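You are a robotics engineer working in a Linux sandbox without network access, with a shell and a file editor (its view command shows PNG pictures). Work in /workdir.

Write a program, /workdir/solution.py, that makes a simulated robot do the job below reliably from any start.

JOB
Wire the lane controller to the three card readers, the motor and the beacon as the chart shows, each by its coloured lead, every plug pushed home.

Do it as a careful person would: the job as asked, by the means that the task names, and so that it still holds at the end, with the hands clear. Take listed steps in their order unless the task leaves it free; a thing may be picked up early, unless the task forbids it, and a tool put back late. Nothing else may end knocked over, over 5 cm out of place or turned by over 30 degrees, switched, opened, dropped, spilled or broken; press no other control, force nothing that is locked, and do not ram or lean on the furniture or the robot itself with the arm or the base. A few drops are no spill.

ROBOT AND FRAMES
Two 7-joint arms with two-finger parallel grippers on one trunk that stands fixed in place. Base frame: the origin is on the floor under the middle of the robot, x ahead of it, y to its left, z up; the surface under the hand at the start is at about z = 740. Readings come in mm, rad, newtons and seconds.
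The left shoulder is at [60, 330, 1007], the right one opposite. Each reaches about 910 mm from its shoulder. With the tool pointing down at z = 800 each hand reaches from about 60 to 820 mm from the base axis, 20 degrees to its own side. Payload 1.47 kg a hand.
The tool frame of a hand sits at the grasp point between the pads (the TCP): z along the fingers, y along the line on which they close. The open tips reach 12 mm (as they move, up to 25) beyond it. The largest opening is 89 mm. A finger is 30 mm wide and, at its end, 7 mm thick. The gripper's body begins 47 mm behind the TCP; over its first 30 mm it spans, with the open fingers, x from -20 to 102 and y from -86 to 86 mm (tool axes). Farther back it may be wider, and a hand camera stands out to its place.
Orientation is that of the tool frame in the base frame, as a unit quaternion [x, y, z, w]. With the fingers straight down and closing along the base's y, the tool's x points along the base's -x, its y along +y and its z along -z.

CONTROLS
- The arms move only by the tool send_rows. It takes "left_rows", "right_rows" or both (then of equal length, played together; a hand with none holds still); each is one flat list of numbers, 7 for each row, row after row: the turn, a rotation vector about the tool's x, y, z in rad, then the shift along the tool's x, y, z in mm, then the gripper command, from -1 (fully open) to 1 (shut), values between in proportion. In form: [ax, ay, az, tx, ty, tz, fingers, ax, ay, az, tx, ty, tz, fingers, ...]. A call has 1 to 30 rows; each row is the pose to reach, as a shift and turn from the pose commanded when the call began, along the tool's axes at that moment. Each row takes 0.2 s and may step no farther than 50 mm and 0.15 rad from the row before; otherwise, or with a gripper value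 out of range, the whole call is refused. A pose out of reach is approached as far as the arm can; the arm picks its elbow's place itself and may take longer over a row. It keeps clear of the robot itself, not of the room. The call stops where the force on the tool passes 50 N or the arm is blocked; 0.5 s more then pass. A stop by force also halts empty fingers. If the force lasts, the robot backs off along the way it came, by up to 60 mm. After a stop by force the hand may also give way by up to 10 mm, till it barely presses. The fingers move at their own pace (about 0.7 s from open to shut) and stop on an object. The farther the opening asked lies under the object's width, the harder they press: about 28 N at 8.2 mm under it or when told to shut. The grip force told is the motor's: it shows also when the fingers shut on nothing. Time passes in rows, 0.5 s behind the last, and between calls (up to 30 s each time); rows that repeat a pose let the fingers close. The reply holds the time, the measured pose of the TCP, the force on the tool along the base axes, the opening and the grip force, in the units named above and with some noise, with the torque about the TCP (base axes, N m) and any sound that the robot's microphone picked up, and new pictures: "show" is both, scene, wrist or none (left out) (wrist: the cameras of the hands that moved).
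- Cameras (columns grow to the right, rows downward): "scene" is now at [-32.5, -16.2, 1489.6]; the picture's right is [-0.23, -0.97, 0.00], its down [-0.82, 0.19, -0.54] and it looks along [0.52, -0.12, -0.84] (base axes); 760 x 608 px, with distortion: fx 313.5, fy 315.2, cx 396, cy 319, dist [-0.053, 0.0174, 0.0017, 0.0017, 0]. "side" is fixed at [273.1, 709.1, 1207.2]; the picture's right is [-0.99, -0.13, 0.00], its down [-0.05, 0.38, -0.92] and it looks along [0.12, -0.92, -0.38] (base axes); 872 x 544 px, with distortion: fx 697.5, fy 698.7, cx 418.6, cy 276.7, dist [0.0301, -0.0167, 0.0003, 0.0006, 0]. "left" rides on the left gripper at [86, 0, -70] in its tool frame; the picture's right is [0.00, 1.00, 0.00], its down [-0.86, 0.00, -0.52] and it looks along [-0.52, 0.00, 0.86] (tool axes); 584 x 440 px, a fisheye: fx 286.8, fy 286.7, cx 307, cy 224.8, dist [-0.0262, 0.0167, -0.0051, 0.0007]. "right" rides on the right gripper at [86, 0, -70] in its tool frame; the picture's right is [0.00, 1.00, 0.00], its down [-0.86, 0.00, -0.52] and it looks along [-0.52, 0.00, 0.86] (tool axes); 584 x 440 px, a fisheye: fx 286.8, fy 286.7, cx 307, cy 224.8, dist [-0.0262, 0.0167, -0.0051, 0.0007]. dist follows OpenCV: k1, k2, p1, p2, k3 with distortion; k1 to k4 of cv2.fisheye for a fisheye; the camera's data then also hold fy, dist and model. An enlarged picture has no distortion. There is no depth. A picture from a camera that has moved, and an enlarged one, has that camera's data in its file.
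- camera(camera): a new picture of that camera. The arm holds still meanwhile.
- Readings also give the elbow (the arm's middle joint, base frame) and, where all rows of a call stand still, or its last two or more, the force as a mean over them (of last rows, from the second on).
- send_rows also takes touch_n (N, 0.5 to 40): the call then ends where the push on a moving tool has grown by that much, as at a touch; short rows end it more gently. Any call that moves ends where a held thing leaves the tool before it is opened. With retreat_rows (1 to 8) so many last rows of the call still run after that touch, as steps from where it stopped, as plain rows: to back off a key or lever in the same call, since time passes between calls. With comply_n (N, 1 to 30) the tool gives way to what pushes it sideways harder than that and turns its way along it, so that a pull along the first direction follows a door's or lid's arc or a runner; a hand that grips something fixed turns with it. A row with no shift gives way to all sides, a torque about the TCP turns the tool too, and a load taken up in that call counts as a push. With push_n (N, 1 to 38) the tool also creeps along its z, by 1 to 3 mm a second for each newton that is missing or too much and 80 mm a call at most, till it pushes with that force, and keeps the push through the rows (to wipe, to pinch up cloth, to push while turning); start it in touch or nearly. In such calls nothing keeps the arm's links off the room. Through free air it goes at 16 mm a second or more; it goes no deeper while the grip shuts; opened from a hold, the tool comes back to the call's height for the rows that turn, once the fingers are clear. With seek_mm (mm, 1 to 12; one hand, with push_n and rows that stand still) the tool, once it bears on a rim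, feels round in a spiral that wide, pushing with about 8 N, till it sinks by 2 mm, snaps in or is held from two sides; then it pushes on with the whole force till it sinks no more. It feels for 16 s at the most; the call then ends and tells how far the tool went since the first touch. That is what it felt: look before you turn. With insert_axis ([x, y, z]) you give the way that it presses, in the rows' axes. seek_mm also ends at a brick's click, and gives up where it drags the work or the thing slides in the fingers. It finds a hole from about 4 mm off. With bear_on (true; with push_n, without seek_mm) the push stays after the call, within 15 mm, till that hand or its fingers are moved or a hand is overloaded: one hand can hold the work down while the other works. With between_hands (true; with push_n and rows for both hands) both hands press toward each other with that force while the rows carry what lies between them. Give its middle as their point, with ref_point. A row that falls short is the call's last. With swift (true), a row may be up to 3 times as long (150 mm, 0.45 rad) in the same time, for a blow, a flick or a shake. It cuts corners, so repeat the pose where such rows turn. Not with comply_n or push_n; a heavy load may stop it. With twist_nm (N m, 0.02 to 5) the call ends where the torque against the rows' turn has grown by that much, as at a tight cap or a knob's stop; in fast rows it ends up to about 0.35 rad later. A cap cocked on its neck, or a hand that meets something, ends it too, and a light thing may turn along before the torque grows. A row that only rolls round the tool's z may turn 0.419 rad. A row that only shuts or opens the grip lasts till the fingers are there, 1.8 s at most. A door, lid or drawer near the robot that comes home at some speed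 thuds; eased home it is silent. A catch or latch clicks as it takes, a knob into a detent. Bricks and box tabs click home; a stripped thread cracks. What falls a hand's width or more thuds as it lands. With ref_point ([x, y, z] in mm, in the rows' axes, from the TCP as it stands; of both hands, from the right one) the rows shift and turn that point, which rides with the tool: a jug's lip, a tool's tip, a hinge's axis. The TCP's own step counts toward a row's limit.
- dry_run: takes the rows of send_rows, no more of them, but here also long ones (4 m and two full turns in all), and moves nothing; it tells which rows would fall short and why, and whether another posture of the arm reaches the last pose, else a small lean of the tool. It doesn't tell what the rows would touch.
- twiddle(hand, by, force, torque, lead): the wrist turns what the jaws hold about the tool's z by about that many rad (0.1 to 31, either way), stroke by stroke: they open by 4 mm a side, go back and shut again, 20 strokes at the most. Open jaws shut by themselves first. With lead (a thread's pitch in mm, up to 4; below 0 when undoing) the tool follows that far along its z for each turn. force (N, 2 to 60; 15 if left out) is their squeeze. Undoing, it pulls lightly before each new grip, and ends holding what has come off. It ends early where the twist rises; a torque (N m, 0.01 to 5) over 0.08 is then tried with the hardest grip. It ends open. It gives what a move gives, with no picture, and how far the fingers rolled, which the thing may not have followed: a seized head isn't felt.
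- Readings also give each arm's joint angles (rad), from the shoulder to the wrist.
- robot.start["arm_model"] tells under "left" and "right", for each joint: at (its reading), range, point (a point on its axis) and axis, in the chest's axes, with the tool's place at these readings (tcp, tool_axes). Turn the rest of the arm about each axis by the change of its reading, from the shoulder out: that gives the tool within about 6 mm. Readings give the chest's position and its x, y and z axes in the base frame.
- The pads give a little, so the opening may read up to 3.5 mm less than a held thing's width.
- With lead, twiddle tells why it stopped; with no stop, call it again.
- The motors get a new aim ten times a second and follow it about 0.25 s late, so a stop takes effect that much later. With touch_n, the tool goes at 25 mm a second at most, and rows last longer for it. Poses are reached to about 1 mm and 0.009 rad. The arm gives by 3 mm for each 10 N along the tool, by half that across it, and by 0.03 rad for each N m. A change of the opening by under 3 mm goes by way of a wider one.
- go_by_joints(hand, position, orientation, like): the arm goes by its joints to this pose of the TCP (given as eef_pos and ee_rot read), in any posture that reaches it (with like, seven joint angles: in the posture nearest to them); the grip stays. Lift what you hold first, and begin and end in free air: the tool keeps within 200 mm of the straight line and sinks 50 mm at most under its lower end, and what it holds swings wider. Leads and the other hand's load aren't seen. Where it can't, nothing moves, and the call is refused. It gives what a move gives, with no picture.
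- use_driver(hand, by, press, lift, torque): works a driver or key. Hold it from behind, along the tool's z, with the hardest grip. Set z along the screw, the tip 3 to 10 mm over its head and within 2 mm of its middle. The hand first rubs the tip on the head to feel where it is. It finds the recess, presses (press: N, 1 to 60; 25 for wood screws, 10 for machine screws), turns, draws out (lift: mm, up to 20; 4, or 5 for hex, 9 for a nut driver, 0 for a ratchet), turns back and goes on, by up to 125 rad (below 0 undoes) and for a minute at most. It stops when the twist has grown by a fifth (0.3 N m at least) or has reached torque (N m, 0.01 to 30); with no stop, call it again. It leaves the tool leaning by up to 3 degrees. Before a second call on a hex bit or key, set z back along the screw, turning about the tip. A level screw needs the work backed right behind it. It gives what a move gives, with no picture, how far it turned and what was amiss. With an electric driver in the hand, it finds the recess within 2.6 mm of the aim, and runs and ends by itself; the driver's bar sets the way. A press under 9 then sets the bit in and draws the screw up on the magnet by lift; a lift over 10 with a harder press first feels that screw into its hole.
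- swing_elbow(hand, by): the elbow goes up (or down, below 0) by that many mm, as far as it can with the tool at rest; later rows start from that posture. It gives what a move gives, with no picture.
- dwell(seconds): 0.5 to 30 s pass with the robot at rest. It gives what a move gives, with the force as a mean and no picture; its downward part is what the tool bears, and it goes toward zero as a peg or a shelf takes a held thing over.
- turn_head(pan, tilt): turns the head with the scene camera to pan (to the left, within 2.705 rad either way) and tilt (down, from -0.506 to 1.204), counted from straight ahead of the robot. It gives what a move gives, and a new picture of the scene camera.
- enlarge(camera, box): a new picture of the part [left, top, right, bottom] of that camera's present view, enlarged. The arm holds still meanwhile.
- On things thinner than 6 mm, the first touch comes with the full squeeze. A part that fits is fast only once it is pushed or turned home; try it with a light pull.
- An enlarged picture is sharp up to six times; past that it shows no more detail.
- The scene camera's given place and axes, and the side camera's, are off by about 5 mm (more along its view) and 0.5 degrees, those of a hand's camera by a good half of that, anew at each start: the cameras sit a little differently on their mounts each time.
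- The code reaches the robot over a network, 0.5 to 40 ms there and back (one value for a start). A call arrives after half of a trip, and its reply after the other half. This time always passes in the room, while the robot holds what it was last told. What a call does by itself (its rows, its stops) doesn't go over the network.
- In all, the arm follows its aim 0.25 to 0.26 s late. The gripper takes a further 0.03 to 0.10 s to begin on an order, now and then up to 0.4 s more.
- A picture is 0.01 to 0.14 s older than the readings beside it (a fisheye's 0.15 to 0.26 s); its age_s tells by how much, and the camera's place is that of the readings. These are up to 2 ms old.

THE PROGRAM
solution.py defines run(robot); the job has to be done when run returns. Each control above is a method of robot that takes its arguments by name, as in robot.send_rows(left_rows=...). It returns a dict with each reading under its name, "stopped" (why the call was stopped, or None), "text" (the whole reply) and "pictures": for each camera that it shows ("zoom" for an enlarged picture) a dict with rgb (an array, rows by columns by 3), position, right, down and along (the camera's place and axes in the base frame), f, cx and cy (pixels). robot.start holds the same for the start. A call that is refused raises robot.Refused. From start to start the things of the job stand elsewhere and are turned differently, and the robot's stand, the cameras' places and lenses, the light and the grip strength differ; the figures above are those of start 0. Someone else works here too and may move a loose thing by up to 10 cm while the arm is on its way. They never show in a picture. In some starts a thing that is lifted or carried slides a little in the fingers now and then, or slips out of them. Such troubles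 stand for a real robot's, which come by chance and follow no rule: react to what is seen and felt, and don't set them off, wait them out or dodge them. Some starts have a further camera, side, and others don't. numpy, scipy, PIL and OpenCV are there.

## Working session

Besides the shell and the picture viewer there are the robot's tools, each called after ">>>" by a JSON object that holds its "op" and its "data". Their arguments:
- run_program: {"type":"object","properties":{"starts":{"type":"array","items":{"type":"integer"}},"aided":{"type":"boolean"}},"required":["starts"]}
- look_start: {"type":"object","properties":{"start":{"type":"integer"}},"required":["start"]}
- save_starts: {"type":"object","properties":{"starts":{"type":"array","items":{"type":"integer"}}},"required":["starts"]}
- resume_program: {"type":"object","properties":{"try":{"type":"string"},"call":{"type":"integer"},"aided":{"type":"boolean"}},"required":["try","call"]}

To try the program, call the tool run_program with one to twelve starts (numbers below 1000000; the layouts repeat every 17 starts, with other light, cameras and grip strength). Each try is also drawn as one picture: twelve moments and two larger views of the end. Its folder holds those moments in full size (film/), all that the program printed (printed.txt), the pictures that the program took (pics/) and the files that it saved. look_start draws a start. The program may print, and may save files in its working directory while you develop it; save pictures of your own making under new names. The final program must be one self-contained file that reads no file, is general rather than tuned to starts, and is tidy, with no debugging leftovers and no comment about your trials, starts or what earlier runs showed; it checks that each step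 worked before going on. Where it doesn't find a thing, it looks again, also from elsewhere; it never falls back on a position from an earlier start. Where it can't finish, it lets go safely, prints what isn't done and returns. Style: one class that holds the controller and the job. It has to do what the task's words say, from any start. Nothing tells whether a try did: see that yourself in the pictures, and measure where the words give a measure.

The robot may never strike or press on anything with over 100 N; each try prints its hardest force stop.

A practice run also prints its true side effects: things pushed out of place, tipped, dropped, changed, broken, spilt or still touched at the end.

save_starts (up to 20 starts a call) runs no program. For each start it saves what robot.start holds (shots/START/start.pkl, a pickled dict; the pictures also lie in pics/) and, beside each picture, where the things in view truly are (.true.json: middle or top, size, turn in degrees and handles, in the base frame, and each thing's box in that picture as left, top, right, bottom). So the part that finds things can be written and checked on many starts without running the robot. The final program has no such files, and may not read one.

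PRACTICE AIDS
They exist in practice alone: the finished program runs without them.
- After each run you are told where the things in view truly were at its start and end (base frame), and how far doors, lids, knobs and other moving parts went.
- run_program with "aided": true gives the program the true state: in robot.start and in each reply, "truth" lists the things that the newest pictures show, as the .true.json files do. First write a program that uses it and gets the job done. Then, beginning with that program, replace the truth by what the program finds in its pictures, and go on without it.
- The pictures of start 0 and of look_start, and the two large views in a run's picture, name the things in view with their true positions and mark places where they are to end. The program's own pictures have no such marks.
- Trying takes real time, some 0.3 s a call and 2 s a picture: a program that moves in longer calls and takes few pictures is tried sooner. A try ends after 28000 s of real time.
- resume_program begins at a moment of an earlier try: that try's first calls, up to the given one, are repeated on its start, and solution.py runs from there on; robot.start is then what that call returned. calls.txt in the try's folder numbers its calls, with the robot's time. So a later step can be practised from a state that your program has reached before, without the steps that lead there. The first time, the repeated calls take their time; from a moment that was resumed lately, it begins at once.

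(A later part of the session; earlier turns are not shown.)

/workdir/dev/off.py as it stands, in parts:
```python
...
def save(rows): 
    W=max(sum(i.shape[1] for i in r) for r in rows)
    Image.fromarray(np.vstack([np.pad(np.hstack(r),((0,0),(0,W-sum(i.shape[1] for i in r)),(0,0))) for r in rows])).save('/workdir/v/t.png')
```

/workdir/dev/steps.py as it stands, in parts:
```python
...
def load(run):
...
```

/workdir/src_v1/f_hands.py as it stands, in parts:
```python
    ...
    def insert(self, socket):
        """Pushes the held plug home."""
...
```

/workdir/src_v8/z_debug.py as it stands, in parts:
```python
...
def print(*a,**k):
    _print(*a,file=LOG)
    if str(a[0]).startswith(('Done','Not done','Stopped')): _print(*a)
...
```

View /workdir/v/t.png

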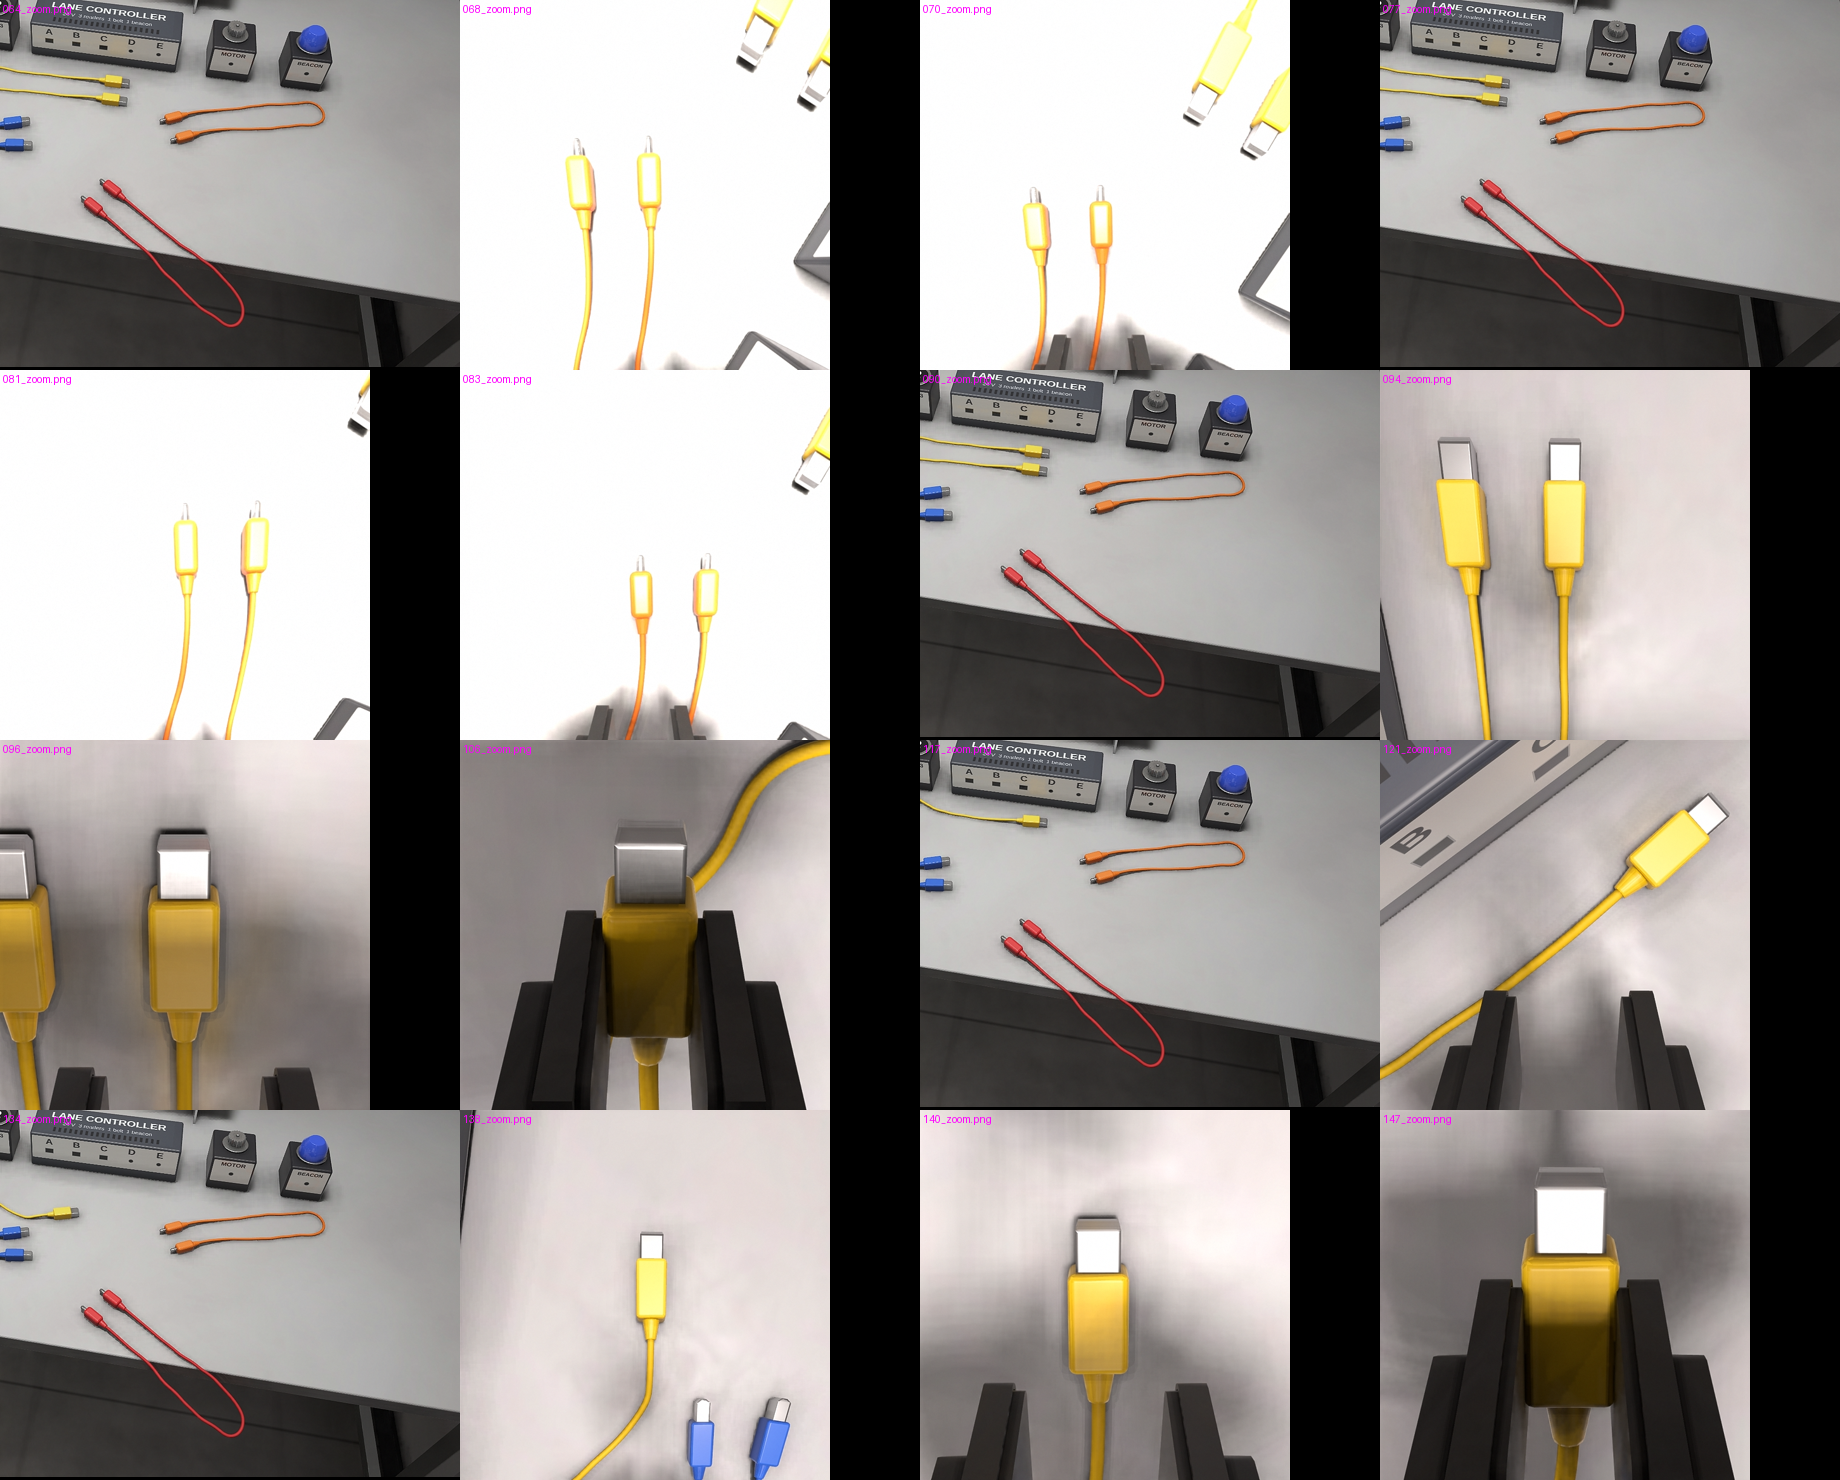

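```bash
cd /workdir && cat > dev/t_expo.py <<'E'
import sys; sys.path.insert(0,'dev')
from off import *
import os,pickle
from multiprocessing import Pool
def one(run):
    out=[]
    for p in sorted(glob.glob(f'{run}/pics/*_zoom.png')):
        n=int(os.path.basename(p).split('_')[0])
        z=json.load(open(p[:-4]+'.json'))['position'][2]
        a=np.array(Image.open(p).convert('RGB'))[::6,::6].reshape(-1,3)
        out.append((p,n,z>1400,float((a.min(1)>240).mean()),float((a.max(1)>250).mean())))
    return out
if __name__=='__main__':
    runs=sorted(r for r in glob.glob('runs/0*') if int(r[5:8])>=22)
    with Pool(2) as P: R=P.map(one,runs)
    pickle.dump(R,open('v/expo.pkl','wb'))
    for run,o in zip(runs,R):
        h=[x[3] for x in o if not x[2] and x[1]>62]; s=[x[3] for x in o if x[2]]
        if h and (max(h)>0.3 or max(s,default=0)>0.1): print(run,'hand n>0.3: %d of %d max %.2f'%(sum(x>0.3 for x in h),len(h),max(h)),'scene max %.2f'%max(s,default=0))
    print(len(runs))
E
time python3 dev/t_expo.py
```

```text
runs/022_start1008 hand n>0.3: 2 of 31 max 0.41 scene max 0.01
runs/023_start1012 hand n>0.3: 0 of 36 max 0.03 scene max 0.24
runs/027_start1025 hand n>0.3: 1 of 31 max 0.35 scene max 0.00
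runs/027_start1030 hand n>0.3: 12 of 87 max 0.79 scene max 0.03
runs/027_start1036 hand n>0.3: 1 of 30 max 0.35 scene max 0.02
runs/027_start1050 hand n>0.3: 0 of 36 max 0.03 scene max 0.16
runs/027_start1067 hand n>0.3: 2 of 37 max 0.52 scene max 0.06
runs/033_start1081 hand n>0.3: 11 of 54 max 0.76 scene max 0.03
runs/036_start1114 hand n>0.3: 4 of 48 max 0.43 scene max 0.02
runs/037_start1081 hand n>0.3: 2 of 7 max 0.86 scene max 0.01
runs/043_start1121 hand n>0.3: 0 of 31 max 0.03 scene max 0.44
runs/043_start1123 hand n>0.3: 1 of 34 max 0.32 scene max 0.00
runs/043_start1124 hand n>0.3: 0 of 33 max 0.03 scene max 0.28
runs/043_start1133 hand n>0.3: 1 of 30 max 0.66 scene max 0.01
runs/044_start1143 hand n>0.3: 1 of 38 max 0.65 scene max 0.00
runs/044_start1147 hand n>0.3: 3 of 30 max 0.73 scene max 0.00
runs/045_start1152 hand n>0.3: 1 of 36 max 0.56 scene max 0.04
runs/045_start1165 hand n>0.3: 1 of 37 max 0.33 scene max 0.04
runs/049_start136006 hand n>0.3: 2 of 32 max 0.55 scene max 0.05
runs/049_start204010 hand n>0.3: 104 of 134 max 0.95 scene max 0.01
runs/049_start85003 hand n>0.3: 2 of 41 max 0.56 scene max 0.01
130
real	1m53.171s
user	2m11.825s
sys	0m35.225s
```

```bash
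cd /workdir && cat > dev/t_glare.py <<'E'
"""sheet of glaring pictures with their colour masks"""
import sys; sys.path.insert(0,'dev')
from off import *
from PIL import ImageDraw
R=pickle.load(open('v/expo.pkl','rb'))
ALL=[x for o in R for x in o]
TINT={'red':(255,0,0),'orange':(255,120,0),'yellow':(255,255,0),'green':(0,200,0),'blue':(0,80,255)}
def tile(p,size=230,f=None):
    rgb=np.array(Image.open(p).convert('RGB')); sh=(f or S.colours)(rgb)
    m=np.clip(sum(sh[c][...,None]*np.array(TINT[c]) for c in sh),0,255).astype(np.uint8)
    m[(sh['orange']>0.5)&(sh['yellow']>0.5)]=(255,200,200)
    out=[]
    for a in (rgb,m):
        im=Image.fromarray(a); im.thumbnail((size,size)); b=Image.new('RGB',(size,size)); b.paste(im); out.append(b)
    ImageDraw.Draw(out[1]).text((2,2),p.split('/')[1][9:]+' '+p.split('/')[-1][:3],fill=(255,255,255))
    return np.hstack([np.array(b) for b in out])
if __name__=='__main__':
    if sys.argv[1]=='a': P=[x[0] for x in ALL if '204010' in x[0] and x[3]>0.3 and x[1]>62][::int(sys.argv[2])]
    elif sys.argv[1]=='s': P=[x[0] for x in ALL if x[2] and x[3]>0.1][::int(sys.argv[2])]
    else: P=[x[0] for x in ALL if '204010' not in x[0] and not x[2] and x[3]>0.3 and x[1]>62][::int(sys.argv[2])]
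    print(len(P)); T=[tile(p) for p in P[:28]]
    save([T[i:i+4] for i in range(0,len(T),4)])
E
rm -f v/t.png; python3 dev/t_glare.py a 4
```

```text
26
```

View /workdir/v/t.png

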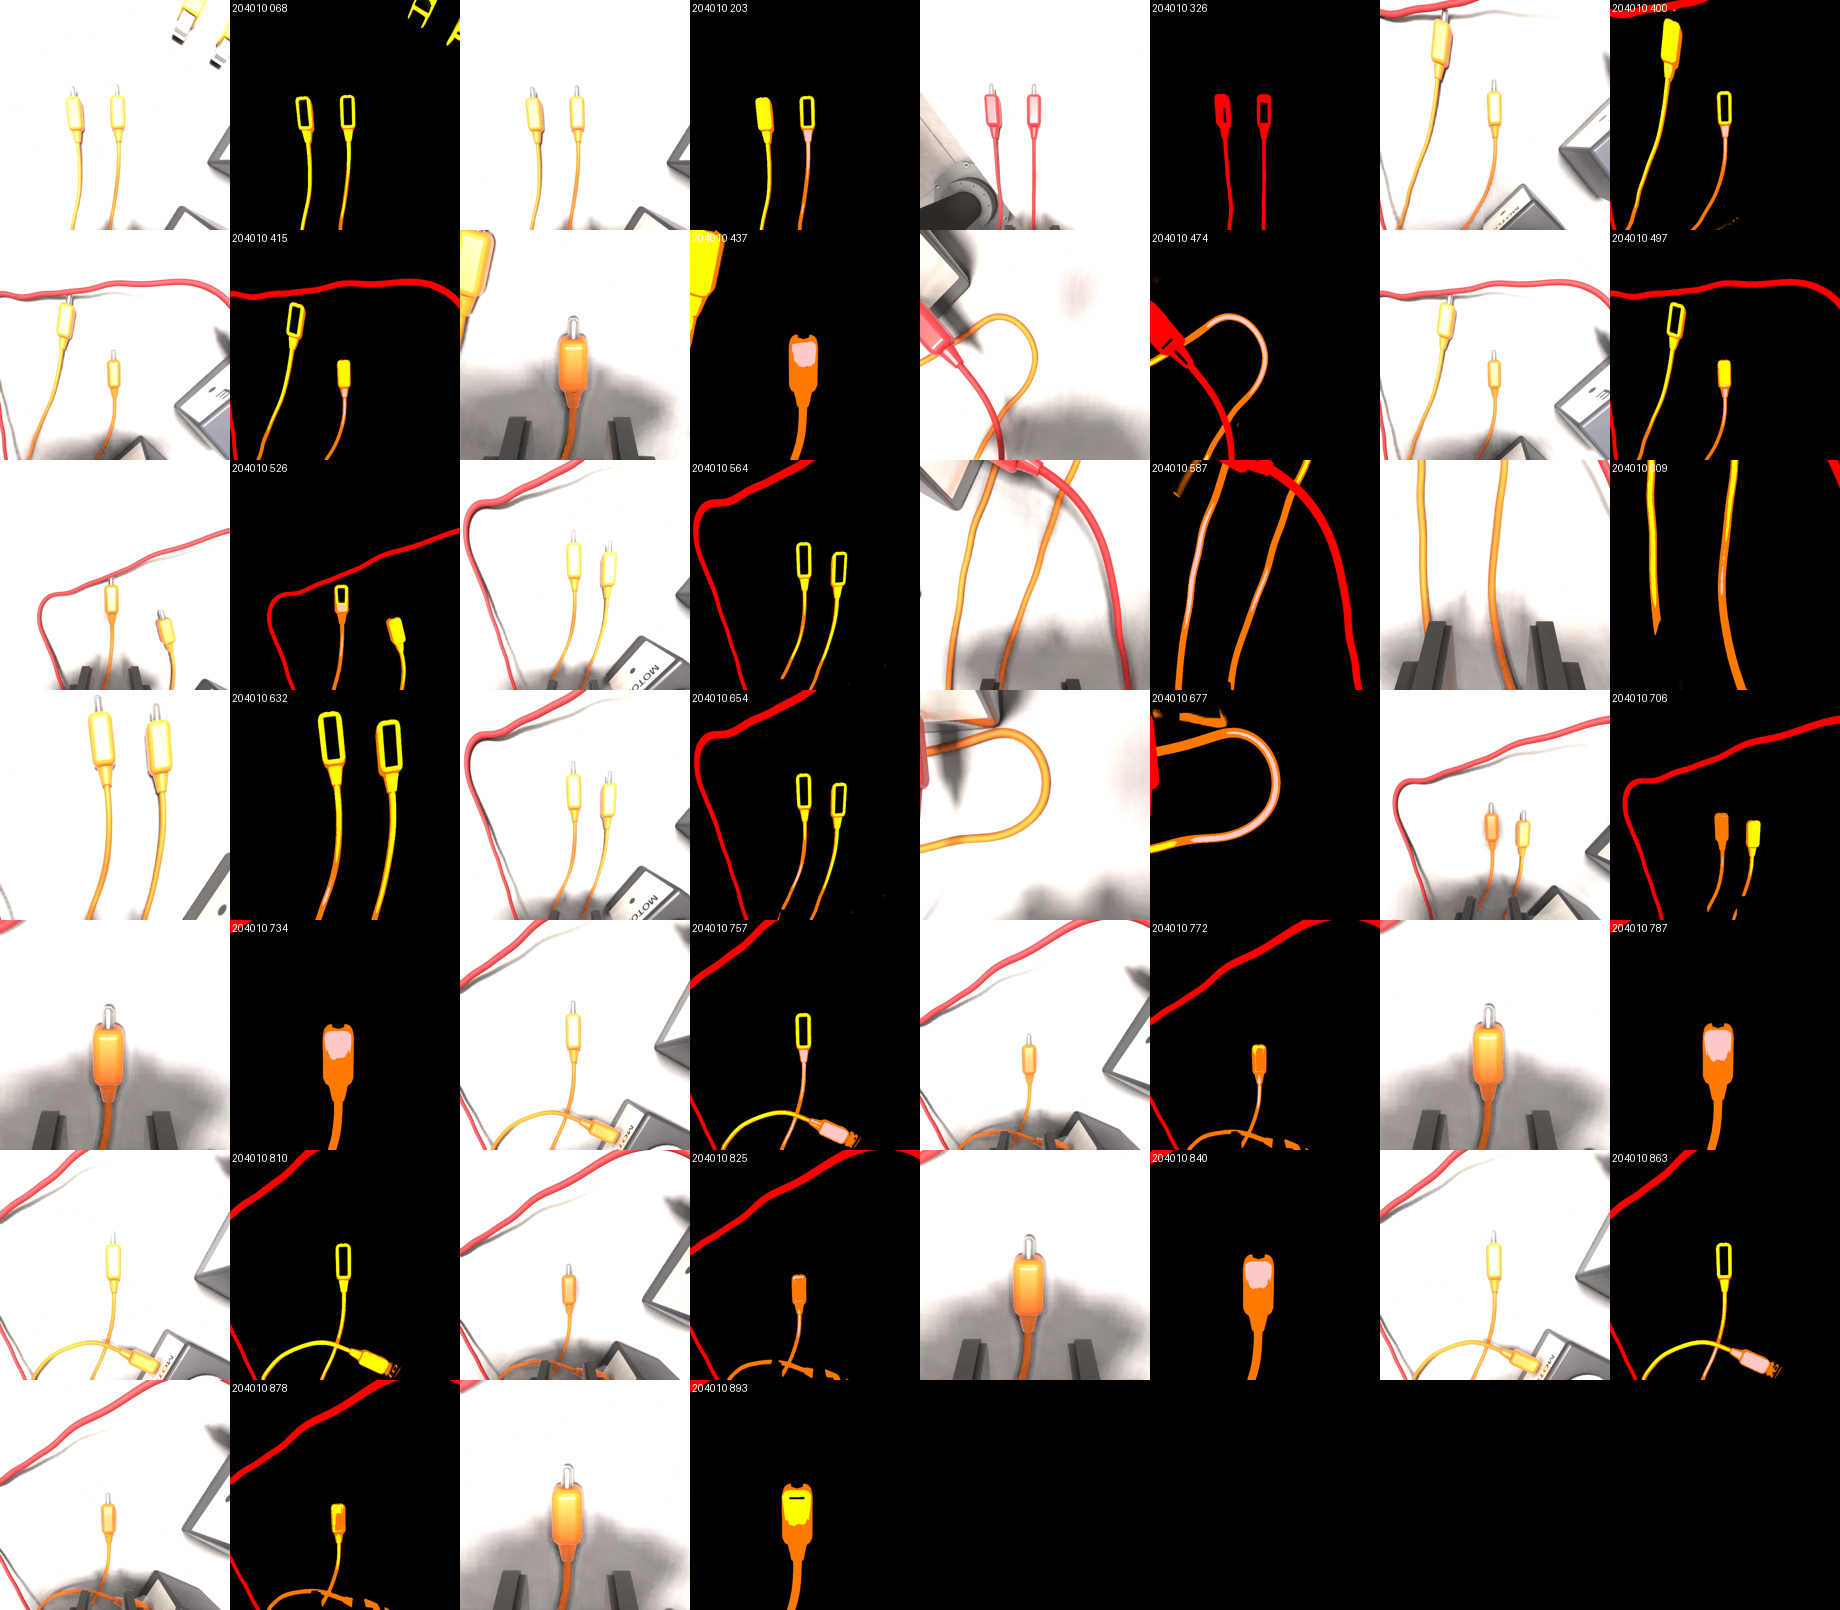

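```bash
cd /workdir && cat > dev/t_hue.py <<'E'
import sys; sys.path.insert(0,'dev')
from off import *
for p,box in (('049_start204010/pics/068',(0,.35,.6,.6)),('049_start204010/pics/068',(.7,0,1,.3)),('049_start204010/pics/070',(.7,0,1,.4)),('049_start204010/pics/564',(.5,.3,.85,.7)),('049_start204010/pics/863',(.4,.25,.6,.6)),('049_start204010/pics/121',(.5,.1,1,.6)),('049_start204010/pics/138',(.3,.3,.65,.7)),('049_start204010/pics/094',(0,.2,.7,.9)),('049_start204010/pics/147',(.3,.3,.7,.9))):
    rgb=np.array(Image.open(f'runs/{p}_zoom.png').convert('RGB'))
    some=rgb[::4,::4].reshape(-1,3); g=np.median(some[some.sum(1)>=np.median(some.sum(1))],0)
    h,s,v=cv2.split(cv2.cvtColor((rgb/g).astype(np.float32),cv2.COLOR_RGB2HSV))
    H,W=h.shape; m=np.zeros((H,W),bool); m[int(box[1]*H):int(box[3]*H),int(box[0]*W):int(box[2]*W)]=1
    m&=(s>0.3)&(h>10)&(h<80); c=rgb.max(2)>248
    bins=[10,30,36,39,42,45,48,51,55,80]
    print(p[-3:],rgb.shape,'clipped',np.histogram(h[m&c],bins)[0],'not',np.histogram(h[m&~c],bins)[0])
E
python3 dev/t_hue.py; rm -f v/t.png; python3 dev/t_glare.py b 2
```

```text
068 (584, 584, 3) clipped [ 241  157   78  108  131  167  183  385 2171] not [183  75  38  59  76 120  75  61  75]
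068 (584, 584, 3) clipped [  0   0   3  23  41  34  30  45 917] not [  0  51 236 231  67  36  30   2   7]
070 (584, 584, 3) clipped [   0    0    0   17   31   24   48   85 4052] not [  0  39 138 138  80  76  43  15  42]
564 (584, 584, 3) clipped [ 206  130   92  144  147  153  188  400 1886] not [263 172  44  46  29  57 100 111  88]
863 (584, 584, 3) clipped [ 39  54  35  68  91 229 222 376 687] not [ 54  70  58 126 105  25  22  38  15]
121 (584, 584, 3) clipped [   0    0    0    0    0   84 1249 1505 6146] not [   0    5   64  241  660 1573  230   60    2]
138 (584, 584, 3) clipped [   0    0    0    0    0   24  358  542 3794] not [  0   3  51  40 250 580 182  79  22]
094 (584, 584, 3) clipped [    0     0     0     0     0   391  2546  3909 11018] not [   1   35  261 1137 1366 5465  745   74    0]
147 (584, 584, 3) clipped [  0   0   0   0  19 229   2   0   0] not [  450  1278  2313  4853 12410 21389    89     7     1]
24
```

View /workdir/v/t.png

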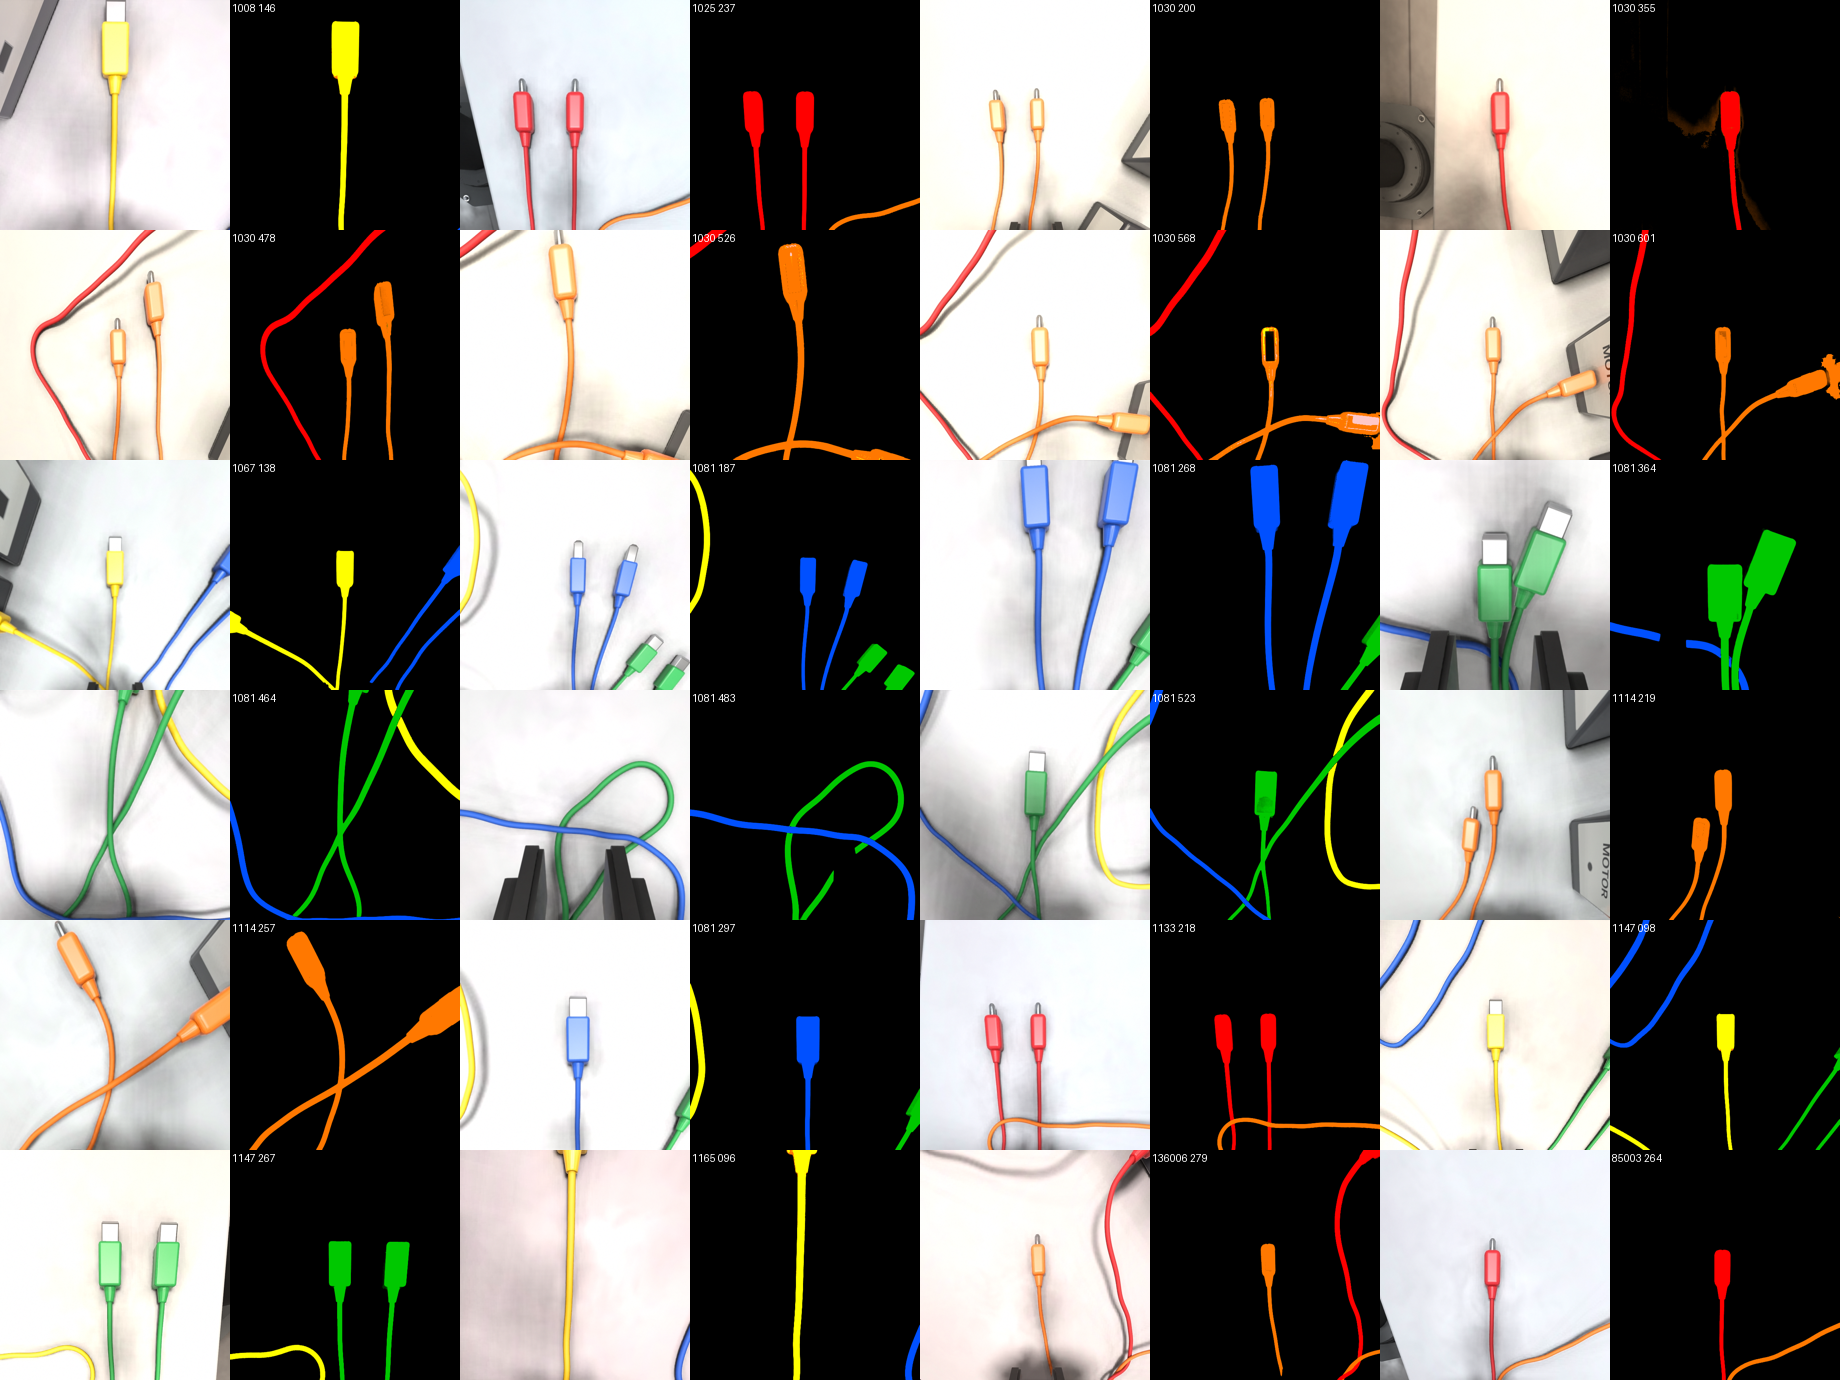

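```bash
cd /workdir && ls && wc -l src/*.py && cat src/a_head.py
```

```text
build.sh
dev
log.txt
pics
runs
shots
solution.py
src
src_v1
src_v2
src_v3
src_v4
src_v5
src_v6
src_v7
src_v8
start0
v
  245 src/a_head.py
  147 src/b_motion.py
  190 src/c_look.py
   48 src/d_chart.py
  151 src/e_plugs.py
  245 src/f_hands.py
  258 src/g_job.py
   82 src/z_debug.py
   28 src/z_exp.py
    4 src/z_final.py
   44 src/z_test1.py
 1442 total
"""Wires the lane controller to the readers, the motor and the beacon as the chart shows.

The robot measures the sockets, reads the chart, and then goes step by step: it looks over the
table, wires the handiest plug or tows one by its lead to where it can be taken, and looks again,
till every plug is seen to be home.

Lengths are in mm and angles in rad. A hand pose is [x, y, z, yaw, lean, roll]: at zero angles the
fingers point down and close along y; lean tips them toward the heading yaw, and roll turns the
hand about that heading. A plug pose is [x, y, z, yaw, pitch, roll] of the middle of its body.
"""
from contextlib import suppress
from functools import cache
from itertools import combinations, islice, permutations, product
from types import SimpleNamespace as Record

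import cv2
import numpy as np
from scipy.optimize import least_squares, linear_sum_assignment
from scipy.spatial.distance import cdist
from scipy.spatial.transform import Rotation

HANDS = ("left", "right")
OTHER = {"left": "right", "right": "left"}
SIDE = {"left": 1, "right": -1}
UP = np.array([0.0, 0.0, 1.0])
TABLE = 740.0
TABLE_FRONT = -340.0
TRANSIT = TABLE + 165
FULL_OPENING = 88.7
WORK_OPENING = 24.0
FINGER_LENGTH = 24.5
FINGER_HALF_WIDTH = 15.0

SOCKET_COUNT = 10
SOCKET_HEIGHT = 40.0
HOLES = {"flat": (13.4, 9.4), "round": (6.8, 6.8)}
PLUGS = {"flat": Record(body=(14.0, 8.0, 7.0), rounding=2.0, pin=(13.0, 6.0, 4.0)),
         "round": Record(body=(14.0, 7.0, 7.0), rounding=4.2, pin=(10.0, 2.7, 2.7))}
RELIEF_LENGTH = 10.0
LEAD_REACH = 440
HUES = {"red": 358, "orange": 22, "yellow": 50, "green": 138, "blue": 222}

# How far each value of a plug's pose may be off a first guess, by the way that the plug is borne.
LYING = np.array([8, 8, 0, 0.3, 0, 0])
PROPPED = np.array([8, 8, 4, 0.3, 0.15, 0])
HELD = np.array([8, 8, 0, 0.3, 0.15, 0])

TRACE_STEP = 6
MOST_STEPS = 60


class Trouble(Exception):
    """A step didn't work out."""


def unit(vector):
    return vector / np.linalg.norm(vector, axis=-1, keepdims=True)


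def wrap(angle):
    return (angle + np.pi) % (2 * np.pi) - np.pi


def heading(yaw):
    return np.stack([np.cos(yaw), np.sin(yaw), np.zeros_like(yaw)], axis=-1)


def shifted(pose, way):
    return np.concatenate([pose[:3] + way, pose[3:]])


def raised(pose, rise):
    return shifted(pose, rise * UP)


def apart(one, other):
    return np.linalg.norm(one[:3] - other[:3])


def gaps(points, others):
    """The level distance from each of some points to the nearest of some others."""
    points = np.asarray(points)
    nearest = cdist(points[..., :2].reshape(-1, 2), np.asarray(others)[:, :2]).min(axis=1, initial=1000)
    return nearest.reshape(points.shape[:-1])


def cheapest(choices):
    """The one with the lowest cost among some choices and Nones, if there is any."""
    return min(filter(None, choices), key=lambda choice: choice.cost, default=None)


def footprint(place, yaw, alongs, acrosses):
    """A level table of points round a place: the points, and how far each is along and across a heading."""
    along, across = np.meshgrid(alongs, acrosses)
    return place + along[..., None] * heading(yaw) + across[..., None] * heading(yaw + np.pi / 2), along, across


def tool_axes(pose):
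    """The tool's axes, as columns, at a hand pose."""
    yaw, lean, roll = pose[3:]
    return Rotation.from_euler("ZXY", [yaw, roll + np.pi, lean]).as_matrix()


def hand_pose(place, axes):
    """The hand pose of a tool with some place and axes."""
    yaw, roll, lean = Rotation.from_matrix(axes * [1, -1, -1]).as_euler("ZXY")
    return np.array([*place, yaw, -lean, roll])


def twisted(pose, angle):
    """A hand pose, turned about the fingers' own direction."""
    return hand_pose(pose[:3], tool_axes(pose) @ Rotation.from_euler("z", angle).as_matrix())


@cache
def gripper_outline():
    """Points on the outside of a gripper and its camera, in the tool's axes."""
    half = WORK_OPENING / 2
    profile = np.array([[15, half + 7, 24.5], [15, half + 8, 17], [15, half + 14, 15], [15, half + 17, -15],
                        [10, half + 51, -42], [28, 52, -47], [40, 42, -150]])
    side = np.vstack([np.linspace(one, other, 6) for one, other in zip(profile, profile[1:])])
    camera = list(product((72, 90, 108), (-15, 15), (-66,)))
    return np.vstack([side * [x, y, 1] for x, y in product((-1, 1), repeat=2)] + [camera])


def plug_axes(pose):
    """A plug's axes, as columns: toward its pin, to its left and up."""
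    return Rotation.from_euler("ZYX", pose[3:]).as_matrix()


@cache
def plug_parts(kind):
    """The corners of a plug's body, strain relief and pin, in its own axes."""
    shape = PLUGS[kind]
    signs = np.array(list(product((-1, 1), repeat=3)))
    bulges = unit(np.array(list(product((0, 1), repeat=3))[1:]))
    body = np.vstack([signs * (shape.body - shape.rounding * (1 - bulge)) for bulge in bulges])
    ring = np.array([[0, np.cos(angle), np.sin(angle)] for angle in np.arange(8) * np.pi / 4])
    relief = np.vstack([ring * 4.0 - [shape.body[0], 0, 0], ring * 2.6 - [shape.body[0] + RELIEF_LENGTH, 0, 0]])
    pin = np.array(list(product((shape.body[0], shape.body[0] + shape.pin[0]), (-1, 1), (-1, 1)))) * [1, *shape.pin[1:]]
    return body, relief, pin


def inside(corners, pixels, blur):
    """How far each pixel is inside the convex outline of some corners, from 0 to 1."""
    outline = corners[cv2.convexHull(corners.astype(np.float32), returnPoints=False)[:, 0]]
    normals = unit((np.roll(outline, -1, axis=0) - outline)[:, ::-1] * [1, -1] + 1e-12)
    beyond = (pixels @ normals.T - (outline * normals).sum(axis=1)).max(axis=1)
    return 0.5 - 0.5 * np.tanh(beyond / blur)


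def project(view, points):
    """Where points of the base frame lie in an enlarged picture."""
    local = (points - view.place) @ view.axes
    return view.centre + view.f * local[..., :2] / np.maximum(local[..., 2:], 1e-3)


def drop(view, points, height):
    """Moves points along their lines of sight to a height."""
    rays = points - view.place
    return view.place + rays * (height - view.place[2]) / rays[..., 2:]


def sheet(middle, right, down, width, height, grain):
    """A plane grid round a point; its frame takes [column, row, 1] to the base frame."""
    corner = middle - right * width / 2 - down * height / 2
    return Record(frame=np.column_stack([right * grain, down * grain, corner]), grain=grain,
                  size=(int(width / grain), int(height / grain)))


def on_sheet(grid, cells):
    """The points of the base frame at some columns and rows of a grid."""
    return cells @ grid.frame[:, :2].T + grid.frame[:, 2]


def flatten(view, image, grid):
    """An image of that view as it falls on a plane grid."""
    lens = np.array([[view.f, 0, view.centre[0]], [0, view.f, view.centre[1]], [0, 0, 1]])
    warp = lens @ view.axes.T @ (grid.frame - np.outer(view.place, [0, 0, 1]))
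    return cv2.warpPerspective(image, warp, grid.size, flags=cv2.WARP_INVERSE_MAP | cv2.INTER_LINEAR)


def blobs(mask, least=5, most=np.inf):
    """Yields the columns and rows of each connected part of a mask, unless it meets the border."""
    count, labels, stats, _ = cv2.connectedComponentsWithStats(mask.astype(np.uint8))
    for label in range(1, count):
        left, top, width, height, area = stats[label]
        if least < area < most and 0 < left < mask.shape[1] - width and 0 < top < mask.shape[0] - height:
            rows, columns = np.nonzero(labels[top:top + height, left:left + width] == label)
            yield np.column_stack([columns + left, rows + top])


def colours(rgb):
    """For each lead's colour, how surely each pixel shows it, from 0 to 1.

    A sheen pales a colour, so a pale patch near a strong one counts in full. Glare turns orange to
    yellow as well, so pale yellow in the midst of orange counts as orange. A bleached patch has the
    colour that encloses it; white glare has none.
    """
    some = rgb[::4, ::4].reshape(-1, 3)
    ground = np.median(some[some.sum(axis=1) >= np.median(some.sum(axis=1))], axis=0)
    hue, saturation, value = cv2.split(cv2.cvtColor((rgb / ground).astype(np.float32), cv2.COLOR_RGB2HSV))
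    glare = rgb.max(axis=2) > 248
    saturation[rgb.min(axis=2) > 228] = 0
    strength = (np.clip((saturation - np.where(glare, 0.12, 0.22)) / 0.2, 0, 1)
                * np.clip((saturation * value - 0.06) / 0.08, 0, 1)).astype(np.float32)
    offsets = np.abs((np.arange(361) - np.reshape(list(HUES.values()), (-1, 1)) + 180) % 360 - 180)
    nearest = np.where(offsets.min(axis=0) < 35, offsets.argmin(axis=0), -1)[hue.astype(int)]
    pale = (cv2.erode(saturation, np.ones((7, 7))) > 0.14) & (value > 0.7)
    shares = {}
    for index, colour in enumerate(HUES):
        near = cv2.blur(strength * (nearest == index) * (saturation > 0.45), (81, 81)) > 0.02
        shares[colour] = np.maximum(strength, pale & near) * (nearest == index)
    amid_orange = cv2.blur((shares["orange"] - shares["yellow"]) * saturation ** 4, (41, 41)) > 0
    paled = shares["yellow"] * (glare & amid_orange & (saturation < 0.5))
    shares.update(orange=shares["orange"] + paled, yellow=shares["yellow"] - paled)
    bleached = glare & (hue > 36) & (saturation > 0.08)
    for share in shares.values():
        for columns, rows in map(np.transpose, blobs(share < 0.7)):
            if bleached[rows, columns].mean() > 0.6:
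                share[rows, columns] = 1
    return shares


def lettering(grey):
    """The light lettering that stands free in a picture, in a standard size."""
    grey = cv2.normalize(grey, None, 0, 255, cv2.NORM_MINMAX, cv2.CV_8U)
    level, _ = cv2.threshold(grey, 0, 255, cv2.THRESH_OTSU)
    letters = list(blobs(grey > level, 25))
    if not letters:
        return np.zeros((24, 120), np.float32)
    tallest = max(np.ptp(letter[:, 1]) for letter in letters)
    left, top, width, height = cv2.boundingRect(
        np.vstack([letter for letter in letters if np.ptp(letter[:, 1]) > 0.6 * tallest]).astype(np.int32))
    word = cv2.resize(grey[top:top + height, left:left + width].astype(np.float32), (120, 24))
    return cv2.GaussianBlur(word, (0, 0), 1.5)


def alike(word, other):
    """How like two letterings are, up to 1; their ends, where a number stands, count for half."""
    if not (word.any() and other.any()):
        return 0.0
    return np.mean([cv2.matchTemplate(word[:, first:], other[:, first:], cv2.TM_CCOEFF_NORMED) for first in (0, 98)])
```

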